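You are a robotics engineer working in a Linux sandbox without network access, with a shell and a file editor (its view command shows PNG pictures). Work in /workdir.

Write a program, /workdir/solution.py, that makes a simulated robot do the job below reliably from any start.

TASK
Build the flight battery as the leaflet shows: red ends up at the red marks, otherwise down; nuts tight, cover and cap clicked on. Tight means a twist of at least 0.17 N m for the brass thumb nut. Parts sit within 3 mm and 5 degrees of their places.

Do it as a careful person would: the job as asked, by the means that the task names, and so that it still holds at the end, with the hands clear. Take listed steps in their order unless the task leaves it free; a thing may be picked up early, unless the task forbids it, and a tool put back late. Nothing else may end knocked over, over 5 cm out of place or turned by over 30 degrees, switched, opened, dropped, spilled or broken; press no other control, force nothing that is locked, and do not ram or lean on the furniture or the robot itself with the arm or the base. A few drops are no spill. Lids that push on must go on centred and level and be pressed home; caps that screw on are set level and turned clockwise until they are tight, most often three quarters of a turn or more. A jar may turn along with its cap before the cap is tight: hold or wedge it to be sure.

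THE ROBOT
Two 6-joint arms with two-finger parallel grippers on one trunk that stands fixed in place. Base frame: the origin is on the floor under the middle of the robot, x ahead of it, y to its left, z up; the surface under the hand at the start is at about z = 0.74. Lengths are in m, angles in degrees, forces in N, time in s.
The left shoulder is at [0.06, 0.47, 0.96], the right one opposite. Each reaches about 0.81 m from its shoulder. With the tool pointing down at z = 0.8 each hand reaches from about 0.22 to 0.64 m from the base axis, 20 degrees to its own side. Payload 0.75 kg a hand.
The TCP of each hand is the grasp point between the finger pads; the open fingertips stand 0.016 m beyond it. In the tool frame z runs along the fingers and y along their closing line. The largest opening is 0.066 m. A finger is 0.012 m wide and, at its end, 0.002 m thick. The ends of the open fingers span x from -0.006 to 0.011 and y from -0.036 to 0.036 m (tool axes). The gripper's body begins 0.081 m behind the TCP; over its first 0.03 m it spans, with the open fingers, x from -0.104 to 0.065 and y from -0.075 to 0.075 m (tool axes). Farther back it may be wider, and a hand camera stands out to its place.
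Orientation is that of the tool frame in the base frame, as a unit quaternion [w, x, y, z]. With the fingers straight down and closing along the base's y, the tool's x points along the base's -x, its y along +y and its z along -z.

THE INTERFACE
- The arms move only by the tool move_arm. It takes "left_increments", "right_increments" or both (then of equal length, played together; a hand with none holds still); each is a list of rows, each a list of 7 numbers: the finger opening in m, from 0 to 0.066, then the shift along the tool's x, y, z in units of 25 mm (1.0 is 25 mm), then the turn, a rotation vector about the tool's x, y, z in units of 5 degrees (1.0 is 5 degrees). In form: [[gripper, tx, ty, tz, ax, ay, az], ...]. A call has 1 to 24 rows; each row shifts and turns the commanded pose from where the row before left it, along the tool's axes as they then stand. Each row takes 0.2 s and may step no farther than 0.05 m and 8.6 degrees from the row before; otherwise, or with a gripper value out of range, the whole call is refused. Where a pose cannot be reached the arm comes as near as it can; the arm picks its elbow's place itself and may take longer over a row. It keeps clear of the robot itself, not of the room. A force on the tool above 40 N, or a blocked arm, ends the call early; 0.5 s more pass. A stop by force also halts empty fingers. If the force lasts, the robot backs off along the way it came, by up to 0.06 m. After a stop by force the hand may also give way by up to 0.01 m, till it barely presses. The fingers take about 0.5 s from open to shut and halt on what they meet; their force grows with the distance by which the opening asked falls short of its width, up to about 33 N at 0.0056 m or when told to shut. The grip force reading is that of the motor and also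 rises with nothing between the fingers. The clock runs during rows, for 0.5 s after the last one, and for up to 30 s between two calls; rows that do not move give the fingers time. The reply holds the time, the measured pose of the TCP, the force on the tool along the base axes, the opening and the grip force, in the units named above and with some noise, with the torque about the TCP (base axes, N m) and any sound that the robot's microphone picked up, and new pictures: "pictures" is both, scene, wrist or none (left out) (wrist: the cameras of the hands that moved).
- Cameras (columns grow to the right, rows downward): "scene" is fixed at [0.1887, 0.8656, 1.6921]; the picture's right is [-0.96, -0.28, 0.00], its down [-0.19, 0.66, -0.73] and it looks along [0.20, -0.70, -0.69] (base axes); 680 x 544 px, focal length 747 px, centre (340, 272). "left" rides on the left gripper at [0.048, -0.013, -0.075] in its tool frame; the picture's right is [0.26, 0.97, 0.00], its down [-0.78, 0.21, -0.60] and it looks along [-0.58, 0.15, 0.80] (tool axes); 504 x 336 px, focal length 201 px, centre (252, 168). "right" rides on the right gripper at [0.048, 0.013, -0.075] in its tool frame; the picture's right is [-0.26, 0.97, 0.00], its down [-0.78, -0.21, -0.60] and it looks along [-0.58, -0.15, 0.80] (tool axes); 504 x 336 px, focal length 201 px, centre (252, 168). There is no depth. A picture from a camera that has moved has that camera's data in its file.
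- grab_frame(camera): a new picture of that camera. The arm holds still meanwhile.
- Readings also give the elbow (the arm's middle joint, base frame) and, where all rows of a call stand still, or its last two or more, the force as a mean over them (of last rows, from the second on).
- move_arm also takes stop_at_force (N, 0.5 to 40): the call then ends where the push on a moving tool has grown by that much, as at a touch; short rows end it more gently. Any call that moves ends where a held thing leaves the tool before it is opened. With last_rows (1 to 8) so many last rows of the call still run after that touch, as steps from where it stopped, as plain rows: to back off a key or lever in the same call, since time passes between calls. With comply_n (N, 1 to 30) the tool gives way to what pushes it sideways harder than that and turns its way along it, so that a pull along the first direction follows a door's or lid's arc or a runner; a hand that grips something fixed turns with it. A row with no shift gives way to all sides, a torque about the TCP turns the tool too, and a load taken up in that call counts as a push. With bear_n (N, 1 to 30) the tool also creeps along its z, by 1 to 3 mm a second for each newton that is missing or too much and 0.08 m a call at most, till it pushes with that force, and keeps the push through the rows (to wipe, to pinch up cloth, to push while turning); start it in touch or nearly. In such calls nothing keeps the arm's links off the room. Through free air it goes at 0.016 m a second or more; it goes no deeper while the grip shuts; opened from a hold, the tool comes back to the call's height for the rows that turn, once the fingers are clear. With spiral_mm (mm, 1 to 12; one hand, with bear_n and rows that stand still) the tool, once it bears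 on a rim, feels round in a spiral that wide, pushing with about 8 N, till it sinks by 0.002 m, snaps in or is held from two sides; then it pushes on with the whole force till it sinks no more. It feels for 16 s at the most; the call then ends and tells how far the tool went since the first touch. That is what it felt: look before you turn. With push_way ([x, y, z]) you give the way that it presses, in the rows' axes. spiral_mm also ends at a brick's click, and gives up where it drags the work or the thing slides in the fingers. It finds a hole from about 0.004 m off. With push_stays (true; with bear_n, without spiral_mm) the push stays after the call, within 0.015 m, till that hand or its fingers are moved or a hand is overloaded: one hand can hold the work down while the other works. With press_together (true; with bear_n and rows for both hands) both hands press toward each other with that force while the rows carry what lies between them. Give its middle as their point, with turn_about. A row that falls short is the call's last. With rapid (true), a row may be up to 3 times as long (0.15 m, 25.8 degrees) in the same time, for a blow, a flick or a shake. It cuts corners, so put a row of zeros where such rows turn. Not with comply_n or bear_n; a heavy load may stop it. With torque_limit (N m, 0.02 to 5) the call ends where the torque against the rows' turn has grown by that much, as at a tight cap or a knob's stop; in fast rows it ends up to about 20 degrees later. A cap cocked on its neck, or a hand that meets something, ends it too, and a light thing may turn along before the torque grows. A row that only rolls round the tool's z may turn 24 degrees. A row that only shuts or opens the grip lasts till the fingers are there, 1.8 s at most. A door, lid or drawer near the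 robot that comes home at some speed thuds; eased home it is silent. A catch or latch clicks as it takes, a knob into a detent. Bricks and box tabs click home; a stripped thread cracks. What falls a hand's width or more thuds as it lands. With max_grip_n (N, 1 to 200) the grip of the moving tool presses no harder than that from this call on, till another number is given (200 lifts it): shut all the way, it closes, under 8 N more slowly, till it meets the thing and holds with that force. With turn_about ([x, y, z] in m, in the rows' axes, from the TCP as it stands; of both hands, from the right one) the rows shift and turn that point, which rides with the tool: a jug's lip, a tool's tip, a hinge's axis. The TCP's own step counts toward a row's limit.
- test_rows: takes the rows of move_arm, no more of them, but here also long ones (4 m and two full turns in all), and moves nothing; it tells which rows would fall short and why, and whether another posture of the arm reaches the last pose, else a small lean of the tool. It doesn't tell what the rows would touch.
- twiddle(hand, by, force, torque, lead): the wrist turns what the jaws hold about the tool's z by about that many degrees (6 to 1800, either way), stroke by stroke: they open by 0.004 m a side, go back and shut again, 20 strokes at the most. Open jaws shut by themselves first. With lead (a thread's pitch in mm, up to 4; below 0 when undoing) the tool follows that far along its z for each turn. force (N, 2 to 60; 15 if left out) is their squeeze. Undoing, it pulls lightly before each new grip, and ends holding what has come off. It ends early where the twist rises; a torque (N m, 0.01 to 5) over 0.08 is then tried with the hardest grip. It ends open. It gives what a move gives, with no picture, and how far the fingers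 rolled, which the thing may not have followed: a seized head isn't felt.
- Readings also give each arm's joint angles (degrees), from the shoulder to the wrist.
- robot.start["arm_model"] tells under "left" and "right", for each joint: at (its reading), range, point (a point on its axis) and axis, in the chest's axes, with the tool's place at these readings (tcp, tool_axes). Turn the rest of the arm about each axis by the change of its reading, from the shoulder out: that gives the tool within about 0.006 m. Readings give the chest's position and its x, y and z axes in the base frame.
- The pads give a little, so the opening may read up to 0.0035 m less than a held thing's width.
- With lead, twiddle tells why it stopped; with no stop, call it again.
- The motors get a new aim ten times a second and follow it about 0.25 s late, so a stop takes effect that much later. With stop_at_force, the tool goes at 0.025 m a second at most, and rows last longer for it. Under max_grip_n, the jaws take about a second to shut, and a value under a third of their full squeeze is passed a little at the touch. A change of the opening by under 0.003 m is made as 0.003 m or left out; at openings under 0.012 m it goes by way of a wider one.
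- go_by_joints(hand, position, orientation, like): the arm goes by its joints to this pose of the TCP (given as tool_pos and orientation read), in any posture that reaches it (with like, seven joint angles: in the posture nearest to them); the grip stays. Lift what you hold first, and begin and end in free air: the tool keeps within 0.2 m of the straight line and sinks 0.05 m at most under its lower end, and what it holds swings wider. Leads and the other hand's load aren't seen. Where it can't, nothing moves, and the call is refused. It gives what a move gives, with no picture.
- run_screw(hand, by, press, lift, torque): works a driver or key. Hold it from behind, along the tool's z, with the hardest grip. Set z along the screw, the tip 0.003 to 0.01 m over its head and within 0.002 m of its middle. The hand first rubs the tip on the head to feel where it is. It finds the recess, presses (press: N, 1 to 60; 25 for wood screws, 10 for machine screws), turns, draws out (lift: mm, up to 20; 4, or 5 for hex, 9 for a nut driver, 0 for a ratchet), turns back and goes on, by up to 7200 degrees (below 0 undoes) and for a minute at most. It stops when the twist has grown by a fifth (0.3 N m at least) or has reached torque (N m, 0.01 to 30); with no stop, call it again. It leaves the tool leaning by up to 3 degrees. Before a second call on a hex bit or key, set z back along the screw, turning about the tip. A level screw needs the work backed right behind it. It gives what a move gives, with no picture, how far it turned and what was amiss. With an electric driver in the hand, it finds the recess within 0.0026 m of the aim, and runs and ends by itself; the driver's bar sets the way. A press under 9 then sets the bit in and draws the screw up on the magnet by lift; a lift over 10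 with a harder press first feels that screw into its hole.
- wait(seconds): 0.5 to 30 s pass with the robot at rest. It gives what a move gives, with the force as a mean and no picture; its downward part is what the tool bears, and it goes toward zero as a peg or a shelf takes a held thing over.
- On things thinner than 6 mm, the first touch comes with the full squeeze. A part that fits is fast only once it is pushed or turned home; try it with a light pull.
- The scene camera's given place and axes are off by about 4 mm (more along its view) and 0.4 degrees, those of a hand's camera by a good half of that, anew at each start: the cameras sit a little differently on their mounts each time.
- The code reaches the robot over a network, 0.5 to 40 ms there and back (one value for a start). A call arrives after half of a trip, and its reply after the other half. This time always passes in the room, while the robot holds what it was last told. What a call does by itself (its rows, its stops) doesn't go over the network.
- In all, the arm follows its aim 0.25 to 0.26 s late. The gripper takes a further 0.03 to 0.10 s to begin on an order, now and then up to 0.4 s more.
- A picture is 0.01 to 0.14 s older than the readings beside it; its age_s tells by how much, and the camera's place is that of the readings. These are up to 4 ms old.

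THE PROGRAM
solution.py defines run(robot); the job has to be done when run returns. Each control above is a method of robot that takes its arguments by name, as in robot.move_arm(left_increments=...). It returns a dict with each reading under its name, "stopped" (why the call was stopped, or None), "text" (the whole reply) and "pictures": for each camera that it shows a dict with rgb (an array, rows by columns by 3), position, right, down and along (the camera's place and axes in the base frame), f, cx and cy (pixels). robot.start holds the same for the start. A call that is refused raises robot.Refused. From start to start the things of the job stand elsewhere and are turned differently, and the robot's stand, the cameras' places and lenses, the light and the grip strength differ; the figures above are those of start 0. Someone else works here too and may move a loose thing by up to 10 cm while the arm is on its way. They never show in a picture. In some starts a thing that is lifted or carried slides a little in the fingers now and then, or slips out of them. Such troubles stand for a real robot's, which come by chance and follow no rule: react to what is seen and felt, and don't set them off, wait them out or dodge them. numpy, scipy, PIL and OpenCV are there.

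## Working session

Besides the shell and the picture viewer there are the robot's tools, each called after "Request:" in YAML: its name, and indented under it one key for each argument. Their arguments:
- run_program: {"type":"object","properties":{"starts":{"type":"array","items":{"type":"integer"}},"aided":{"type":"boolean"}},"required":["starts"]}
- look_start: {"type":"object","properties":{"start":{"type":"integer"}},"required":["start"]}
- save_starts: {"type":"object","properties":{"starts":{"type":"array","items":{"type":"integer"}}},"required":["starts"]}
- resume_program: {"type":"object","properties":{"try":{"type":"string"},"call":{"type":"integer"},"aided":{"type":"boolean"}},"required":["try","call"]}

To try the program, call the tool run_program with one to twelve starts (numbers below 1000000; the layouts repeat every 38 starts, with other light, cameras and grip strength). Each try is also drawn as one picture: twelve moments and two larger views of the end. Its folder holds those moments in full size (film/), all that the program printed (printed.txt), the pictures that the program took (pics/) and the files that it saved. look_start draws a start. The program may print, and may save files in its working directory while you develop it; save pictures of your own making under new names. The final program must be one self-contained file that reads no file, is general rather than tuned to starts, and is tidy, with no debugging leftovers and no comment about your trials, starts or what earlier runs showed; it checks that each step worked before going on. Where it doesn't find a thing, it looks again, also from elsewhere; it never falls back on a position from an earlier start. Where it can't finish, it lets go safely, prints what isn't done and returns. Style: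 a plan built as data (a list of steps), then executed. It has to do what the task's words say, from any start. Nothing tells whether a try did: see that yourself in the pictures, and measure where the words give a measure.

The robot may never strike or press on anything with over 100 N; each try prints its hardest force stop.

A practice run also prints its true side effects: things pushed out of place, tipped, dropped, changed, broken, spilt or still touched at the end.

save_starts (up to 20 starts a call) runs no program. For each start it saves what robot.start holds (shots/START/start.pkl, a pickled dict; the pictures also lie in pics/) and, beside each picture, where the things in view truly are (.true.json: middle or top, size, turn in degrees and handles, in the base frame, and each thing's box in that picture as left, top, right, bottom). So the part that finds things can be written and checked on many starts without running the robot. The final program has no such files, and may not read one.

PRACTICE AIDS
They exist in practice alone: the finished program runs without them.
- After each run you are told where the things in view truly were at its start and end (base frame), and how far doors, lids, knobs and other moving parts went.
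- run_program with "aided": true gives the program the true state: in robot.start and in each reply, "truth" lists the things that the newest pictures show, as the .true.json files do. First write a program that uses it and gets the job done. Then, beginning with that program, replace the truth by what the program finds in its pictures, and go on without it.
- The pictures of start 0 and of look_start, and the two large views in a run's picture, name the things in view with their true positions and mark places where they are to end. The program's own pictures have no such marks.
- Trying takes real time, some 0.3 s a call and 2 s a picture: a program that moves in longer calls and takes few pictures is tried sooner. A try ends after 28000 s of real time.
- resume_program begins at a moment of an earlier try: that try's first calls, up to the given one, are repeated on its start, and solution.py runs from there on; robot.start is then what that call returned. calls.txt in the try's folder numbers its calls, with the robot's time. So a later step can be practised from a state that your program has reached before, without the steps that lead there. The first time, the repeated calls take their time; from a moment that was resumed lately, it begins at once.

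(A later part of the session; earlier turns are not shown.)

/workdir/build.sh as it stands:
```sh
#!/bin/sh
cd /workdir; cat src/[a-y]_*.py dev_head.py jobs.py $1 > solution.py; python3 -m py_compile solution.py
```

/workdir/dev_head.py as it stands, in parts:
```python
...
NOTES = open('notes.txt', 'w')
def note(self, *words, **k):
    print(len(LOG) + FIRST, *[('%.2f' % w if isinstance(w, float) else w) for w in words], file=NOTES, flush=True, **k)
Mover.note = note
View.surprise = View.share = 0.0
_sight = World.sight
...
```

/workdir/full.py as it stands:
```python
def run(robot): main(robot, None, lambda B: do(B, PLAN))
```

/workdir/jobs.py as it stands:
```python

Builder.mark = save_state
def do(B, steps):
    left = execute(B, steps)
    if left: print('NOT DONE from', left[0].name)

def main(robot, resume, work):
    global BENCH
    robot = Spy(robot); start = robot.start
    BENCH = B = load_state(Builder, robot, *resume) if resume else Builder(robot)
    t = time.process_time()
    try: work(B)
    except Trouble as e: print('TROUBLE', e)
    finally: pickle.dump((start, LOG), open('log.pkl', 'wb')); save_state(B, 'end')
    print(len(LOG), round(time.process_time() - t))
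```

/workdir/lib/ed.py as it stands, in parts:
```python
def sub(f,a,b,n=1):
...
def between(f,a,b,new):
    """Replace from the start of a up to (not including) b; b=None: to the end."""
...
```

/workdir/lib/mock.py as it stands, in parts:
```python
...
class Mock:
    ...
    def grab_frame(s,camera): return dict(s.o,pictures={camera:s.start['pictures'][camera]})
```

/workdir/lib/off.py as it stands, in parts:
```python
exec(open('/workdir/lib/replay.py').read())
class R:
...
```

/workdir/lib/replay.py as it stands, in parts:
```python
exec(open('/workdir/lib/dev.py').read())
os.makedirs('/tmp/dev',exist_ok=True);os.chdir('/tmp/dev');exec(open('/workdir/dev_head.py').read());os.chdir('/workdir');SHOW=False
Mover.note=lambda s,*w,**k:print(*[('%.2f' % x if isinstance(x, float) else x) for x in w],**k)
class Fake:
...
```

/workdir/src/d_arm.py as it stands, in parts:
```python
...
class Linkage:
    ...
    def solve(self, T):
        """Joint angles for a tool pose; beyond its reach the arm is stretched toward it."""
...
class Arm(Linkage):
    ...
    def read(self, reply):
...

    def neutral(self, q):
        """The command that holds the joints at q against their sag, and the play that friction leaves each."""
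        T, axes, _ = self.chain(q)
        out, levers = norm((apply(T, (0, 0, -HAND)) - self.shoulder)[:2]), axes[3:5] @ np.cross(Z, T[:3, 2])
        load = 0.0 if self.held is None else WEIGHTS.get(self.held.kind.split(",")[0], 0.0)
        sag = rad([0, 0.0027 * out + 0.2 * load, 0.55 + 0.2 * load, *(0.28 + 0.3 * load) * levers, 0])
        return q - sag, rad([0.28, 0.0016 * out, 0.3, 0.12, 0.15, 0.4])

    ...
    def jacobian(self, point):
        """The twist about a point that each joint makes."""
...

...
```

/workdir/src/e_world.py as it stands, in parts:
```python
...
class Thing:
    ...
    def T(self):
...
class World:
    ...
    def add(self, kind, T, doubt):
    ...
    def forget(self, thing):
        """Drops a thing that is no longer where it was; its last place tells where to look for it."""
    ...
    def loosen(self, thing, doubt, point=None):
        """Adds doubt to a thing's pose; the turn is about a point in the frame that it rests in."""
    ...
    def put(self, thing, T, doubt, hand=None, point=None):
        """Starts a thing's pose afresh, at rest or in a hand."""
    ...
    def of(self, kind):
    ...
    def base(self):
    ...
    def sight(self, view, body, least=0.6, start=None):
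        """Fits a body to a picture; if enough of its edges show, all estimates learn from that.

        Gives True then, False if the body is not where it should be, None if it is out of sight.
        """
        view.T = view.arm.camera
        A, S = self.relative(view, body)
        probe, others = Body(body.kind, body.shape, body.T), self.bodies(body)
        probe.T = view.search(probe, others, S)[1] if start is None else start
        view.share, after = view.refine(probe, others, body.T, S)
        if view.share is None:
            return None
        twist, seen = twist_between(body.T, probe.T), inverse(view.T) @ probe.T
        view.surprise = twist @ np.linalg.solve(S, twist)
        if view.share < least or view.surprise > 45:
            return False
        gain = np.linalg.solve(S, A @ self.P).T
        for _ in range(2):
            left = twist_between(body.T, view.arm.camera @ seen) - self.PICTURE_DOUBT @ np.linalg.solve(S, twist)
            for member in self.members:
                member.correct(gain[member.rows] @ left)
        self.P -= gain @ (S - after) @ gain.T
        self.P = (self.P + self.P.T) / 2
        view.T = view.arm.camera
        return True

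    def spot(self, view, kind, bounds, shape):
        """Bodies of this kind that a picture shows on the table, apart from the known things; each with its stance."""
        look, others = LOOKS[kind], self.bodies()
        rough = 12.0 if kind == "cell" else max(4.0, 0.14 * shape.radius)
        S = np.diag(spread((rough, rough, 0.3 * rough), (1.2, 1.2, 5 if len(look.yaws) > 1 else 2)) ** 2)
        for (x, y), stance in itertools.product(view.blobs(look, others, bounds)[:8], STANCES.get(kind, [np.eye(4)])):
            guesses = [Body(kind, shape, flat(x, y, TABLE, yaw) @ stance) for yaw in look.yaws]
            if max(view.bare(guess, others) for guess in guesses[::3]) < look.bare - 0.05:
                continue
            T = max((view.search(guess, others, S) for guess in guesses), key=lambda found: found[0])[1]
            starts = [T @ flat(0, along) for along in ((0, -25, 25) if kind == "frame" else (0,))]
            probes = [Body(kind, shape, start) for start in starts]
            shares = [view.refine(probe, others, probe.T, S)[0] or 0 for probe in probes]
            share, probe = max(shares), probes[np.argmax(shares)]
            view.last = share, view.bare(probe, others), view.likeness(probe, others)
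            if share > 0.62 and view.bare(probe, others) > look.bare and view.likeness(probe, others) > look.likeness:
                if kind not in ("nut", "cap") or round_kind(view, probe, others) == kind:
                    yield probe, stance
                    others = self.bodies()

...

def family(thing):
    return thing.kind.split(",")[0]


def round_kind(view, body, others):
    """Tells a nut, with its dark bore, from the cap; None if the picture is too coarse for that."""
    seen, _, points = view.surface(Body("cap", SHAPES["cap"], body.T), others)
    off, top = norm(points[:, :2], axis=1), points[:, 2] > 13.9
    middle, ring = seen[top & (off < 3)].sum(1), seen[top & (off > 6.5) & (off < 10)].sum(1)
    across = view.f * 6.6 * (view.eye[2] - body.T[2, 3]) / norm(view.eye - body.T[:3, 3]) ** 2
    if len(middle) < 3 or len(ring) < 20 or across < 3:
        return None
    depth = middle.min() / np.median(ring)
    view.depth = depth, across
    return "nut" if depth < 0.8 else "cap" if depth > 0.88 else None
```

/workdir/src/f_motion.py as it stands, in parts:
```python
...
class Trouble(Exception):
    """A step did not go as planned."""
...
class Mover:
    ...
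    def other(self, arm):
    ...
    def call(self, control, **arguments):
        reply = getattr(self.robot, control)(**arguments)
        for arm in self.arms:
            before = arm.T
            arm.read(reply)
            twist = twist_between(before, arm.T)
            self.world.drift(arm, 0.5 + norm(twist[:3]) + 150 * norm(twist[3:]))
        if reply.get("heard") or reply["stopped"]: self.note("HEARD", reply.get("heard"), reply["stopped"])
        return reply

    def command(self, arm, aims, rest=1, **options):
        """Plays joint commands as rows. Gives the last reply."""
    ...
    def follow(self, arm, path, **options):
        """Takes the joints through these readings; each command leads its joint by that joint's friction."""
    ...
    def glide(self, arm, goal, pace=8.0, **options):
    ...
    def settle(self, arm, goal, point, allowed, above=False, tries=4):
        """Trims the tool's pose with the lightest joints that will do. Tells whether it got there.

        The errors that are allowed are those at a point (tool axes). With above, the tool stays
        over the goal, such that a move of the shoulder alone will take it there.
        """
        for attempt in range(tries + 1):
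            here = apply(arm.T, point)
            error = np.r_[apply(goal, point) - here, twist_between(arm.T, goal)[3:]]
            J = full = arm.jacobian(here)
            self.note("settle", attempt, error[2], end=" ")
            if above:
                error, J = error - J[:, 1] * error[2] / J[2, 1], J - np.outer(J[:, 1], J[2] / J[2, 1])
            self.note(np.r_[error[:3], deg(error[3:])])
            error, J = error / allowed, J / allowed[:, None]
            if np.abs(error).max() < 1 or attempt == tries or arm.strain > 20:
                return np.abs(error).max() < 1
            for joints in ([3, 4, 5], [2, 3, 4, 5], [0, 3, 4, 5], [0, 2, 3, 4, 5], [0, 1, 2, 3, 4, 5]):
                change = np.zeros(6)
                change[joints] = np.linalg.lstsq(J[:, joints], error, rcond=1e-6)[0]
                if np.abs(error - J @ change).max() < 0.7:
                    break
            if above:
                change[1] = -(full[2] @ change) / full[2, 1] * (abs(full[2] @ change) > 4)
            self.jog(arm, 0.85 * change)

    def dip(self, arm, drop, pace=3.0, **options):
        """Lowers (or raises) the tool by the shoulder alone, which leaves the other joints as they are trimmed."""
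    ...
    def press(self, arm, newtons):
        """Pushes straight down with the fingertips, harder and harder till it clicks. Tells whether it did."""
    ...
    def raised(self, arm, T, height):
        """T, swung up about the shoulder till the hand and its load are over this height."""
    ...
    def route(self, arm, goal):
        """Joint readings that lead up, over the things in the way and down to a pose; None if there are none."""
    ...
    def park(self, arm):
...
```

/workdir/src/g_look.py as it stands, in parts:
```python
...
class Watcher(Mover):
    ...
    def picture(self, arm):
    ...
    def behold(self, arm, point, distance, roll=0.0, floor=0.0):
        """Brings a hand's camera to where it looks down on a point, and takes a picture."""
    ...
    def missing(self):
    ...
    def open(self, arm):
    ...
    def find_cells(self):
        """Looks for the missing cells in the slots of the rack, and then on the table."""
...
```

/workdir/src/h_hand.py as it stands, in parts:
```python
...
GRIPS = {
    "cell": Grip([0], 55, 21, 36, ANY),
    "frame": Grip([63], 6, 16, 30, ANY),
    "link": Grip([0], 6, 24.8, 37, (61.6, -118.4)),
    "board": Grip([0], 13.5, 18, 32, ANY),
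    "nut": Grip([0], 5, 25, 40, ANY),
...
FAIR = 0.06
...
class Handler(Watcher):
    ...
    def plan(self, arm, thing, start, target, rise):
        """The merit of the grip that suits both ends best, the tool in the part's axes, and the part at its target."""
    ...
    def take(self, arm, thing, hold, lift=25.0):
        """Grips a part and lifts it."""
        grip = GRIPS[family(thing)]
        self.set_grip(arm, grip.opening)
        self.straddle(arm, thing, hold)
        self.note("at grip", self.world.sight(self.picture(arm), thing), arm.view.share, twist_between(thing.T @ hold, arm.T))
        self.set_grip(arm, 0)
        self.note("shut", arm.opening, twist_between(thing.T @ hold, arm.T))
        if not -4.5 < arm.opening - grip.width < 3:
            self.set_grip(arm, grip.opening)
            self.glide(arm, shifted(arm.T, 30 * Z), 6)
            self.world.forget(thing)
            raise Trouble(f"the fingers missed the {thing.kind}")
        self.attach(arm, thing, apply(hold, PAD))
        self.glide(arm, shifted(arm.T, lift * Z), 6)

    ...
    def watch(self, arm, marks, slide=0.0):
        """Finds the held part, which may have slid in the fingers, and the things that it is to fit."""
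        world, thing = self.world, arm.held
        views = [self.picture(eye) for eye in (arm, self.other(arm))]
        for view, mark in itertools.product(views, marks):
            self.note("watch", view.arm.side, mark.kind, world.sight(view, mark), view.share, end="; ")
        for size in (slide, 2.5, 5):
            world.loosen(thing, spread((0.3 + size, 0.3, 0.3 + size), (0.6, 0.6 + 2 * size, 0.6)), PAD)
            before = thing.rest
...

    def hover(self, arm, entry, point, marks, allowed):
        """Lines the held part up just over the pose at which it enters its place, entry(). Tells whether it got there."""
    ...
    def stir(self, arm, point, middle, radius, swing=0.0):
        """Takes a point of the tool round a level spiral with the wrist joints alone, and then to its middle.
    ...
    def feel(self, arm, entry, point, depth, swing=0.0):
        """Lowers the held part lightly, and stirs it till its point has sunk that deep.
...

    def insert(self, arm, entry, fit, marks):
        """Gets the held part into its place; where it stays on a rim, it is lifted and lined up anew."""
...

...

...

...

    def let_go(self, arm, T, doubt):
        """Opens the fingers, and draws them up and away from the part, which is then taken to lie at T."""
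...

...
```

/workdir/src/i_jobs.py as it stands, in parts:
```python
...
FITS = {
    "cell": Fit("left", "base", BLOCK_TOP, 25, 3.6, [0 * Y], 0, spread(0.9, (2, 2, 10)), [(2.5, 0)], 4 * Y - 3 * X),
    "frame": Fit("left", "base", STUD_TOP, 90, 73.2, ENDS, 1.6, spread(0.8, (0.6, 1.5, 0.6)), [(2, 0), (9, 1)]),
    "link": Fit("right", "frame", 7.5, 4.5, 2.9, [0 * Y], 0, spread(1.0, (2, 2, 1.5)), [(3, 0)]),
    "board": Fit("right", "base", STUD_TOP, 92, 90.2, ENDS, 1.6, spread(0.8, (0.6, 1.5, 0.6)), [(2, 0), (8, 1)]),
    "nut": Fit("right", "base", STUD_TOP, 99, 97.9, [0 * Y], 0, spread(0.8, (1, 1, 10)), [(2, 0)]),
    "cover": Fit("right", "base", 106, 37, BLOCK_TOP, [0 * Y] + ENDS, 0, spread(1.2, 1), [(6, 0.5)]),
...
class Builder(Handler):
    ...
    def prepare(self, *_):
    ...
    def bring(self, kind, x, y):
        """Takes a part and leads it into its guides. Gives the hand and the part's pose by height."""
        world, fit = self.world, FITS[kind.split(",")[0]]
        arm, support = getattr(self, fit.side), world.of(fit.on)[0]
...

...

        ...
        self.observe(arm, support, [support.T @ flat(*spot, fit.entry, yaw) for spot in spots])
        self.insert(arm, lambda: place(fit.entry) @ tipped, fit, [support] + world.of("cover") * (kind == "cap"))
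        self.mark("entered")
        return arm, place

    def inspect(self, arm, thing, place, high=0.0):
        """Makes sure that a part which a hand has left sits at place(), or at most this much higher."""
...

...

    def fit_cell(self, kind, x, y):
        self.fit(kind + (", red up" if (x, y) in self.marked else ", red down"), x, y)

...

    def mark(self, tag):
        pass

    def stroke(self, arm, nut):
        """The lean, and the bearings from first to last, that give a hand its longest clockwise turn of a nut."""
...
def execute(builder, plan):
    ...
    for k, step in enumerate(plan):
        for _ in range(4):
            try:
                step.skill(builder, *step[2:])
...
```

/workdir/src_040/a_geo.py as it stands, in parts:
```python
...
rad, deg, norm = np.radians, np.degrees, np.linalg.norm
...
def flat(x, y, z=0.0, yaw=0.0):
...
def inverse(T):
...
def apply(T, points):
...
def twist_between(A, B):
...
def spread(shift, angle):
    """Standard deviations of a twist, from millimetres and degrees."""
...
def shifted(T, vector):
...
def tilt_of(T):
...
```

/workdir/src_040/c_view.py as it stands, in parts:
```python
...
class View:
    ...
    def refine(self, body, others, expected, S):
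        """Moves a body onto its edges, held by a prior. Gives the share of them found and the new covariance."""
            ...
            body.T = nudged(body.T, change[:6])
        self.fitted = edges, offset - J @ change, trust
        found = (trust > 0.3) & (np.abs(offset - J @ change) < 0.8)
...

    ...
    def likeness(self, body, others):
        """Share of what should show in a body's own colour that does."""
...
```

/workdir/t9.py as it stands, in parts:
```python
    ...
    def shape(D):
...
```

```bash
cd /workdir && cp -r src src_042 && cat > e.py <<'E'
exec(open('/workdir/lib/ed.py').read())
# notes made pure, so that they can be stripped
sub('h_hand.py','''        self.note("at grip", self.world.sight(self.picture(arm), thing), arm.view.share, twist_between(thing.T @ hold, arm.T))
''','''        self.world.sight(self.picture(arm), thing)
        self.note("at grip", arm.view.share, twist_between(thing.T @ hold, arm.T))
''')
sub('h_hand.py','''            self.note("watch", view.arm.side, mark.kind, world.sight(view, mark), view.share, end="; ")
''','''            world.sight(view, mark)
            self.note("watch", view.arm.side, mark.kind, view.share, end="; ")
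''')
sub('f_motion.py','''        if reply.get("heard") or reply["stopped"]: self.note("HEARD", reply.get("heard"), reply["stopped"])
''','''        self.note("HEARD", reply.get("heard"), reply["stopped"], only=reply.get("heard") or reply["stopped"])
''')
sub('f_motion.py','''            J = full = arm.jacobian(here)''','''            J = full = arm.jacobian(here)''')
sub('f_motion.py','''    def note(self, *words, **k):
        pass

''','')
sub('i_jobs.py','''    def mark(self, tag):
        pass

''','')
sub('e_world.py','''        view.share, after = view.refine(probe, others, body.T, S)
        if view.share is None:
            return None
        twist, seen = twist_between(body.T, probe.T), inverse(view.T) @ probe.T
        view.surprise = twist @ np.linalg.solve(S, twist)
        if view.share < least or view.surprise > 45:
            return False
''','''        share, after = view.refine(probe, others, body.T, S)
        view.share = share  # dev
        if share is None:
            return None
        twist, seen = twist_between(body.T, probe.T), inverse(view.T) @ probe.T
        view.surprise = twist @ np.linalg.solve(S, twist)  # dev
        if share < least or twist @ np.linalg.solve(S, twist) > 45:
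            return False
''')
sub('e_world.py','''view.likeness(probe, others)
            if share''','''view.likeness(probe, others)  # dev
            if share''')
sub('e_world.py','view.depth = depth, across','view.depth = depth, across  # dev')
sub('c_view.py','self.fitted = edges, offset - J @ change, trust','self.fitted = edges, offset - J @ change, trust  # dev')
sub('/workdir/dev_head.py','''def note(self, *words, **k):
    print(''','''def note(self, *words, only=True, **k):
    if only: print(''')
sub('/workdir/lib/replay.py','lambda s,*w,**k:print(','lambda s,*w,only=True,**k:only and print(')

# insertion ends only when the part has come down to where it is let go
between('h_hand.py','    def insert(self','    def let_go(','''    def insert(self, arm, entry, release, fit, marks):
        """Gets the held part into its place and down to release(); where it sticks, it is lifted and lined up anew."""
        thing, lead = arm.held, fit.points[0]

        def off():
            return apply(thing.T, fit.points) - apply(entry(), fit.points)

        for _ in range(8):
            if not self.hover(arm, entry, lead, marks, fit.allowed):
                for rise in (off()[0, 2] + 6, 24):
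                    self.glide(arm, shifted(entry() @ inverse(thing.rest), fit.aside + rise * Z), 4)
                continue
            tries = 1
            for stage in fit.stages:
                tries = tries and tries * self.feel(arm, entry, lead, *stage)
            if tries > 1 or tries and len(fit.points) > 1:
                self.watch(arm, marks, 1.0)
            self.note("depths", tries, off().ravel())
            if not (tries and off()[:, 2].max() < min(0.5 * off()[0, 2], -0.5) and norm(off()[:, :2], axis=1).max() < 5):
                self.dip(arm, off()[0, 2] - 12)
            elif self.lower(arm, release()) < 3.2:
                return
            else:
                self.glide(arm, shifted(arm.T, (12 - off()[0, 2]) * Z), 4)
        raise Trouble(f"the {thing.kind} does not go into its place")

    def lower(self, arm, target):
        """Takes the held part down to a pose in short steps, as far as it goes freely. Gives the height that is left."""
        thing, stirred = arm.held, False
        goal = target @ inverse(thing.rest)
        for _ in range(16):
            left = (arm.T - goal)[2, 3]
            if left < 1.2:
                break
            self.glide(arm, shifted(goal, max(left - 8, -1) * Z), 3)
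            self.note("lower", apply(inverse(target), arm.held.T[:3, 3]), deg(twist_between(target, arm.held.T)[3:]))
            if left - (arm.T - goal)[2, 3] < 1:
                if stirred or (arm.T - goal)[2, 3] < 3:
                    break
                stirred = self.stir(arm, thing.rest[:3, 3], target[:3, 3], 2.0, 1.0)
        return (arm.T - goal)[2, 3]

''')
sub('i_jobs.py','STUD_TOP, 90, 73.2','STUD_TOP, 76, 73.2')
sub('i_jobs.py','spread(0.8, (1, 1, 10)), [(2, 0)]','spread(0.8, (1, 1, 10)), [(3.5, 0)]')
sub('i_jobs.py','''        self.insert(arm, lambda: place(fit.entry) @ tipped, fit, [support] + world.of("cover") * (kind == "cap"))
        self.mark("entered")
        return arm, place
''','''        marks = [support] + world.of("cover") * (kind == "cap")
        self.insert(arm, lambda: place(fit.entry) @ tipped, lambda: place(fit.release), fit, marks)
        return arm, place
''')
sub('i_jobs.py','"""Takes a part and leads it into its guides. Gives','"""Takes a part and leads it down its guides. Gives')
between('i_jobs.py','    def inspect(self','    def fit_cell(','''    def inspect(self, arm, thing, place):
        """Makes sure that a part which a hand has left sits at place(); one that is not yet fast may stand higher."""
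        world, points = self.world, np.array(FITS[family(thing)].points)
        allowed = 2.6 + 3 * Z * (thing.kind in ("nut", "cover", "cap") and not thing.clicked)
        for roll in (None, 0, 40):
            if roll is not None:
                self.behold(arm, apply(place(), thing.shape.middle), 190, roll)
            world.loosen(world.base, spread((0.3, 0.3, 0.02), (0.02, 0.02, 0.15)))
            views = [self.picture(eye) for eye in self.arms]
            for view in views:
                world.sight(view, world.base)
            for doubt in (spread((0.5, 0.5, 1.5), 1), spread((2, 2, 6), 4), spread(6, 12)):
                world.put(thing, place(), doubt)
                seen = [world.sight(view, thing) for view in views]
                off = apply(thing.T, points) - apply(place(), points)
                self.note("seated", thing.kind, seen, *[v.share for v in views], off.ravel(), deg(twist_between(place(), thing.T)[3:]))
                if any(seen):
                    break
            thing.placed = any(seen) and (np.abs(off) < allowed).all() and tilt_of(thing.T) < 4
            if thing.placed:
                return
        if not any(seen):
            world.forget(thing)
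        raise Trouble(f"the {thing.kind} does not sit in its place")

    def landed(self, kind, x, y):
        """Whether a part that got lost near its place sits there after all."""
        world, fit = self.world, FITS[family(kind)]
        support = world.of(fit.on)[0]

        def place():
            return support.T @ flat(x, y, fit.seat)

        if family(kind) in self.missing() and norm((world.last_seen.get(family(kind), X) - place()[:3, 3])[:2]) < 25:
            with contextlib.suppress(Trouble):
                self.inspect(getattr(self, fit.side), world.add(kind, place(), spread(1, 1)), place)
                return True
        return False

    def fit(self, kind, x, y):
        if self.landed(kind, x, y):
            return
        arm, place = self.bring(kind, x, y)
        thing, seat = arm.held, FITS[family(kind)].seat
        self.mark("lowered")
        thing.clicked = kind == "cap" and self.press(arm, 20)
        self.let_go(arm, place(seat), spread(0.5, 1))
        self.inspect(arm, thing, lambda: place(seat))

''')
sub('i_jobs.py','for _ in range(4):\n            try','for _ in range(6):\n            try')
import re,glob
for f in glob.glob('/workdir/src/*.py'):
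    s=open(f).read()
    s=s.replace('def family(thing):\n    return thing.kind.split(",")[0]','def FAM(kind):\n    return kind.split(",")[0]')
    s=re.sub(r'family\((thing|arm\.held)\)',r'family(\1.kind)',s).replace('def FAM','def family')
    s=s.replace('self.held.kind.split(",")[0]','family(self.held.kind)').replace('FITS[kind.split(",")[0]]','FITS[family(kind)]')
    open(f,'w').write(s)
E
python3 e.py && grep -n "family" src/*.py | wc -l && ./build.sh full.py && grep -n "note(" src/*.py | grep -E "sight\(|picture\(|self\.[a-z_]+\(.*self\.[a-z_]+\(" | cut -c1-200
```

```text
21
src/g_look.py:142:                self.note("look", arm.side, T[:3, 3], shown.sum(), self.missing())
```

```bash
cd /workdir && cat > drop1.py <<'E'
def work(B):
    rng = np.random.default_rng(int(1e4 * abs(B.robot.start['left_tool_pos'][0])))
    B.prepare(); B.find_cells()
    W = B.world
    todo = [('link', 0, -12.5, 30), ('nut', 0, 63, 0), ('link', 0, 37.5, 30), ('cap', 0, 0, 30), ('link', 0, -37.5, 30), ('nut', 0, -63, 0), ('link', 0, 12.5, 30), ('board', 0, 0, 0),
            ('cell, red up', 12.5, 12.5, 0), ('cell, red down', -12.5, 12.5, 0), ('frame', 0, 0, 0), ('cover', 0, 0, 0)]
    for kind, x, y, more in todo:
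        try:
            fit = FITS[family(kind)]; arm = getattr(B, fit.side)
            z = {'link': 80, 'cap': 123}.get(kind, fit.entry)
            loose = [t for t in W.of(kind) if not t.placed]
            if not loose: continue
            o = max([(*B.plan(arm, t, t.T, W.base.T @ flat(x, y, z), 20), t) for t in loose[:4]], key=lambda o: o[0])
            if o[0] < FAIR: print(kind, 'no grip'); o[3].placed = True; continue
            _, hold, final, thing = o
            B.take(arm, thing, hold)
            path = B.route(arm, shifted(final @ inverse(thing.rest), 24 * Z))
            if path is None: B.park(B.other(arm)); path = B.route(arm, shifted(final @ inverse(thing.rest), 24 * Z))
            k = max(1, int(len(path) * rng.uniform(0.05, 0.6)))
            B.follow(arm, path[:k]); T = thing.T
            arm.held = None; W.things.remove(thing); arm.asked = GRIPS[family(kind)].width + 5
            B.command(arm, [], rest=4); B.call('wait', seconds=2)
            o = B.robot.grab_frame(camera='scene')
            tr = o['truth']
            if isinstance(tr, dict): tr = [x for v in tr.values() for x in (v['things'] if isinstance(v, dict) else v)]
            print(kind, 'from', np.round(T[:3, 3]), 'tilt', round(tilt_of(T)), [(t['name'][-6:], np.round(1000 * np.array(t['centre'])).astype(int).tolist(), t['tilt']) for t in sorted([t for t in tr if family(kind) in t['name'] and not (kind == 'link' and 'frame' in t['name'])], key=lambda t: norm(1000 * np.array(t['centre'][:2]) - T[:2, 3]))[:1]])
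            B.glide(arm, B.raised(arm, arm.T, 880))
        except Trouble as e: print(kind, 'TROUBLE', e)
def run(robot): main(robot, None, work)
E
./build.sh drop1.py
```

```text
(no output)
```

Request:
run_program:
  starts: [3,6,9,13]
  aided: true

```text
start 3: the program ran to its end; ended at 325 s after 204 calls; force stops 0; side effects: none; picture: runs/043_start3/film.png
truly, at the start (base frame, m): round cell middle [0.39, 0.272, 0.781], turned 102.0 degrees; round cell middle [0.439, 0.282, 0.781], turned 102.0 degrees; round cell middle [0.4, 0.223, 0.781], turned 102.0 degrees; round cell middle [0.449, 0.233, 0.781], turned 102.0 degrees; round cell middle [0.411, 0.174, 0.781], turned 102.0 degrees; round cell middle [0.46, 0.184, 0.781], turned 102.0 degrees; round cell middle [0.421, 0.125, 0.781], turned 102.0 degrees; round cell middle [0.47, 0.135, 0.781], turned 102.0 degrees; link frame middle [0.603, 0.268, 0.748], turned -104.0 degrees; copper link middle [0.36, -0.084, 0.746], turned -98.0 degrees; copper link middle [0.383, -0.145, 0.746], turned -103.0 degrees; copper link middle [0.485, -0.185, 0.746], turned -74.0 degrees; copper link middle [0.486, -0.312, 0.746], turned -112.0 degrees; balance board middle [0.571, -0.257, 0.756], turned -88.0 degrees; brass thumb nut middle [0.421, -0.295, 0.747], turned -75.0 degrees; brass thumb nut middle [0.542, -0.415, 0.747], turned -119.0 degrees
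truly, at the end (base frame, m): round cell middle [0.39, 0.272, 0.781], turned 102.0 degrees; round cell middle [0.439, 0.282, 0.781], turned 102.0 degrees; round cell middle [0.5, 0.057, 0.751], turned 141.0 degrees; round cell middle [0.449, 0.233, 0.781], turned 107.0 degrees; round cell middle [0.411, 0.174, 0.781], turned 102.0 degrees; round cell middle [0.46, 0.184, 0.781], turned 102.0 degrees; round cell middle [0.421, 0.125, 0.781], turned 102.0 degrees; round cell middle [0.474, 0.142, 0.782], turned 92.0 degrees; link frame middle [0.603, 0.268, 0.748], turned -104.0 degrees; copper link middle [0.535, -0.204, 0.746], turned 86.0 degrees; copper link middle [0.383, -0.145, 0.746], turned -103.0 degrees; copper link middle [0.43, -0.178, 0.746], turned 137.0 degrees; copper link middle [0.541, -0.221, 0.746], turned -91.0 degrees; balance board middle [0.579, -0.238, 0.758], turned -94.0 degrees; brass thumb nut middle [0.497, -0.061, 0.752], turned 75.0 degrees; brass thumb nut middle [0.579, -0.282, 0.75], turned -68.0 degrees
link from [ 520. -139.  883.] tilt 1 [('r link', [430, -178, 746], 0)]
nut from [ 496. -129.  863.] tilt 34 [('mb nut', [497, -61, 752], 90)]
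link from [ 533. -226.  893.] tilt 3 [('r link', [541, -220, 748], 4)]
cap from [ 704. -409.  783.] tilt 0 []
link from [470. -57. 887.] tilt 1 [('r link', [383, -145, 746], 0)]
nut from [ 565. -314.  845.] tilt 12 [('mb nut', [571, -304, 749], 0)]
link no grip
board from [ 562. -244.  876.] tilt 1 [(' board', [579, -238, 758], 4)]
cell, red up from [446. 230. 897.] tilt 1 [('d cell', [449, 233, 781], 0)]
cell, red down from [446. 119. 876.] tilt 23 [('d cell', [474, 142, 782], 161)]
frame no grip
cover from [ 629. -261.  829.] tilt 0 [(' cover', [633, -249, 781], 2)]
204 22

start 6: the program ran to its end; ended at 333 s after 207 calls; force stops 0; side effects: none; picture: runs/043_start6/film.png
truly, at the start (base frame, m): round cell middle [0.35, 0.175, 0.781], turned 122.0 degrees; round cell middle [0.392, 0.201, 0.781], turned 122.0 degrees; round cell middle [0.376, 0.132, 0.781], turned 122.0 degrees; round cell middle [0.419, 0.159, 0.781], turned 122.0 degrees; round cell middle [0.403, 0.09, 0.781], turned 122.0 degrees; round cell middle [0.445, 0.116, 0.781], turned 122.0 degrees; round cell middle [0.429, 0.048, 0.781], turned 122.0 degrees; round cell middle [0.471, 0.074, 0.781], turned 122.0 degrees; link frame middle [0.634, 0.201, 0.748], turned -89.0 degrees; copper link middle [0.434, -0.082, 0.746], turned -67.0 degrees; copper link middle [0.374, -0.129, 0.746], turned -93.0 degrees; copper link middle [0.435, -0.292, 0.746], turned -99.0 degrees; copper link middle [0.445, -0.348, 0.746], turned -92.0 degrees; balance board middle [0.549, -0.242, 0.756], turned -86.0 degrees; brass thumb nut middle [0.462, -0.396, 0.747], turned -74.0 degrees; brass thumb nut middle [0.542, -0.372, 0.747], turned -89.0 degrees
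truly, at the end (base frame, m): round cell middle [0.35, 0.175, 0.781], turned 122.0 degrees; round cell middle [0.392, 0.201, 0.781], turned 122.0 degrees; round cell middle [0.367, 0.127, 0.787], turned 118.0 degrees; round cell middle [0.419, 0.159, 0.781], turned 122.0 degrees; round cell middle [0.403, 0.09, 0.781], turned 122.0 degrees; round cell middle [0.445, 0.116, 0.781], turned 122.0 degrees; round cell middle [0.429, 0.047, 0.781], turned 123.0 degrees; round cell middle [0.471, 0.074, 0.781], turned 122.0 degrees; link frame middle [0.634, 0.201, 0.748], turned -89.0 degrees; copper link middle [0.374, -0.129, 0.746], turned -93.0 degrees; copper link middle [0.438, -0.293, 0.746], turned -99.0 degrees; copper link middle [0.487, -0.313, 0.746], turned -94.0 degrees; balance board middle [0.556, -0.218, 0.756], turned -86.0 degrees; brass thumb nut middle [0.465, -0.395, 0.747], turned -74.0 degrees; brass thumb nut middle [0.573, -0.272, 0.749], turned 62.0 degrees; battery cover middle [0.637, -0.171, 0.783], turned -103.0 degrees
link from [449. -79. 819.] tilt 0 [('r link', [451, -74, 746], 0)]
nut from [ 459. -401.  825.] tilt 1 [('mb nut', [465, -395, 747], 0)]
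link from [ 482. -318.  882.] tilt 2 [('r link', [487, -313, 746], 0)]
cap from [ 713. -331.  829.] tilt 0 []
link from [ 433. -297.  839.] tilt 1 [('r link', [438, -293, 746], 0)]
nut from [ 574. -269.  871.] tilt 13 [('mb nut', [570, -295, 749], 180)]
link no grip
board from [ 552. -225.  880.] tilt 1 [(' board', [556, -218, 756], 0)]
cell, red up from [428.  40. 828.] tilt 1 [('d cell', [429, 47, 781], 0)]
cell, red down from [379. 128. 897.] tilt 1 [('d cell', [367, 127, 787], 158)]
frame no grip
cover from [ 617. -195.  879.] tilt 1 []
207 23

start 9: the program ran to its end; ended at 289 s after 176 calls; force stops 0; side effects: none; picture: runs/043_start9/film.png
truly, at the start (base frame, m): round cell middle [0.325, 0.232, 0.781], turned 125.0 degrees; round cell middle [0.366, 0.261, 0.781], turned 125.0 degrees; round cell middle [0.353, 0.191, 0.781], turned 125.0 degrees; round cell middle [0.394, 0.22, 0.781], turned 125.0 degrees; round cell middle [0.382, 0.15, 0.781], turned 125.0 degrees; round cell middle [0.423, 0.179, 0.781], turned 125.0 degrees; round cell middle [0.41, 0.109, 0.781], turned 125.0 degrees; round cell middle [0.451, 0.137, 0.781], turned 125.0 degrees; link frame middle [0.602, 0.197, 0.748], turned -99.0 degrees; copper link middle [0.45, -0.168, 0.746], turned -108.0 degrees; copper link middle [0.422, -0.246, 0.746], turned -95.0 degrees; copper link middle [0.39, -0.199, 0.746], turned -102.0 degrees; copper link middle [0.404, -0.323, 0.746], turned -120.0 degrees; balance board middle [0.545, -0.229, 0.756], turned -95.0 degrees; brass thumb nut middle [0.547, -0.342, 0.747], turned -102.0 degrees; brass thumb nut middle [0.628, -0.398, 0.747], turned -104.0 degrees
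truly, at the end (base frame, m): round cell middle [0.325, 0.232, 0.781], turned 125.0 degrees; round cell middle [0.366, 0.261, 0.781], turned 125.0 degrees; round cell middle [0.353, 0.191, 0.781], turned 125.0 degrees; round cell middle [0.394, 0.22, 0.781], turned 125.0 degrees; round cell middle [0.5, 0.054, 0.753], turned 93.0 degrees; round cell middle [0.423, 0.179, 0.781], turned 125.0 degrees; round cell middle [0.465, 0.073, 0.751], turned 94.0 degrees; round cell middle [0.451, 0.137, 0.781], turned 125.0 degrees; link frame middle [0.602, 0.197, 0.748], turned -99.0 degrees; copper link middle [0.449, -0.168, 0.746], turned -108.0 degrees; copper link middle [0.482, -0.194, 0.746], turned -88.0 degrees; copper link middle [0.404, -0.323, 0.746], turned -120.0 degrees; balance board middle [0.556, -0.194, 0.766], turned -95.0 degrees; battery cover middle [0.641, -0.235, 0.78], turned -83.0 degrees; battery base middle [0.575, -0.03, 0.799], turned -90.0 degrees; cell holder middle [0.388, 0.185, 0.751], turned -55.0 degrees
link from [ 476. -196.  891.] tilt 1 [('r link', [482, -194, 746], 0)]
nut from [ 623. -405.  879.] tilt 0 [('mb nut', [627, -400, 747], 0)]
link no grip
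cap from [ 561. -351.  871.] tilt 7 [('or cap', [611, -364, 748], 180)]
link from [ 448. -172.  840.] tilt 0 [('r link', [449, -168, 746], 0)]
nut from [ 565. -253.  871.] tilt 9 [('mb nut', [581, -220, 747], 180)]
link no grip
board from [ 559. -199.  880.] tilt 0 [(' board', [556, -194, 766], 18)]
cell, red up from [419.  69. 813.] tilt 18 [('d cell', [465, 73, 751], 90)]
cell, red down from [457.  39. 807.] tilt 21 [('d cell', [465, 73, 751], 90)]
frame no grip
cover no grip
176 24

start 13: the program ran to its end; ended at 353 s after 239 calls; force stops 0; side effects: none; picture: runs/043_start13/film.png
truly, at the start (base frame, m): round cell middle [0.445, 0.246, 0.781], turned 86.0 degrees; round cell middle [0.494, 0.242, 0.781], turned 86.0 degrees; round cell middle [0.441, 0.196, 0.781], turned 86.0 degrees; round cell middle [0.491, 0.193, 0.781], turned 86.0 degrees; round cell middle [0.437, 0.147, 0.781], turned 86.0 degrees; round cell middle [0.487, 0.143, 0.781], turned 86.0 degrees; round cell middle [0.433, 0.097, 0.781], turned 86.0 degrees; round cell middle [0.483, 0.093, 0.781], turned 86.0 degrees; link frame middle [0.599, 0.272, 0.748], turned -56.0 degrees; copper link middle [0.428, -0.125, 0.746], turned -75.0 degrees; copper link middle [0.365, -0.153, 0.746], turned -85.0 degrees; copper link middle [0.387, -0.219, 0.746], turned -58.0 degrees; copper link middle [0.48, -0.331, 0.746], turned -103.0 degrees; balance board middle [0.569, -0.264, 0.756], turned -94.0 degrees; brass thumb nut middle [0.676, -0.311, 0.747], turned -60.0 degrees; brass thumb nut middle [0.492, -0.402, 0.747], turned -120.0 degrees
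truly, at the end (base frame, m): round cell middle [0.445, 0.246, 0.781], turned 86.0 degrees; round cell middle [0.494, 0.242, 0.781], turned 86.0 degrees; round cell middle [0.441, 0.196, 0.781], turned 86.0 degrees; round cell middle [0.491, 0.193, 0.781], turned 86.0 degrees; round cell middle [0.437, 0.147, 0.781], turned 86.0 degrees; round cell middle [0.487, 0.143, 0.781], turned 86.0 degrees; round cell middle [0.433, 0.096, 0.781], turned 81.0 degrees; round cell middle [0.481, -0.008, 0.751], turned 20.0 degrees; link frame middle [0.617, 0.206, 0.748], turned -64.0 degrees; copper link middle [0.484, -0.078, 0.746], turned -80.0 degrees; copper link middle [0.459, -0.043, 0.746], turned -76.0 degrees; copper link middle [0.387, -0.219, 0.746], turned -59.0 degrees; copper link middle [0.481, -0.333, 0.746], turned -103.0 degrees; balance board middle [0.567, -0.265, 0.756], turned -94.0 degrees; brass thumb nut middle [0.492, -0.293, 0.747], turned -166.0 degrees; battery cover middle [0.658, -0.174, 0.78], turned -98.0 degrees
link from [ 386. -218.  822.] tilt 1 [('r link', [387, -219, 746], 0)]
nut from [ 512. -313.  915.] tilt 25 [('mb nut', [492, -293, 747], 180)]
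link from [485. -76. 878.] tilt 1 [('r link', [484, -78, 746], 0)]
cap from [ 683. -265.  840.] tilt 1 []
link from [ 482. -331.  841.] tilt 0 [('r link', [481, -333, 746], 0)]
nut from [ 675. -311.  783.] tilt 1 [('mb nut', [676, -313, 747], 0)]
link from [459. -42. 809.] tilt 8 [('r link', [459, -42, 746], 0)]
board from [ 567. -265.  879.] tilt 0 [(' board', [567, -265, 756], 0)]
cell, red up from [430. 100. 896.] tilt 0 [('d cell', [433, 96, 781], 0)]
cell, red down from [534.  41. 897.] tilt 9 [('d cell', [481, -8, 751], 90)]
frame from [614. 209. 858.] tilt 2 [(' frame', [617, 206, 748], 0)]
cover from [ 659. -170.  806.] tilt 1 [(' cover', [658, -174, 780], 0)]
239 16
```

```bash
cd /workdir && ./build.sh full.py
```

```text
(no output)
```

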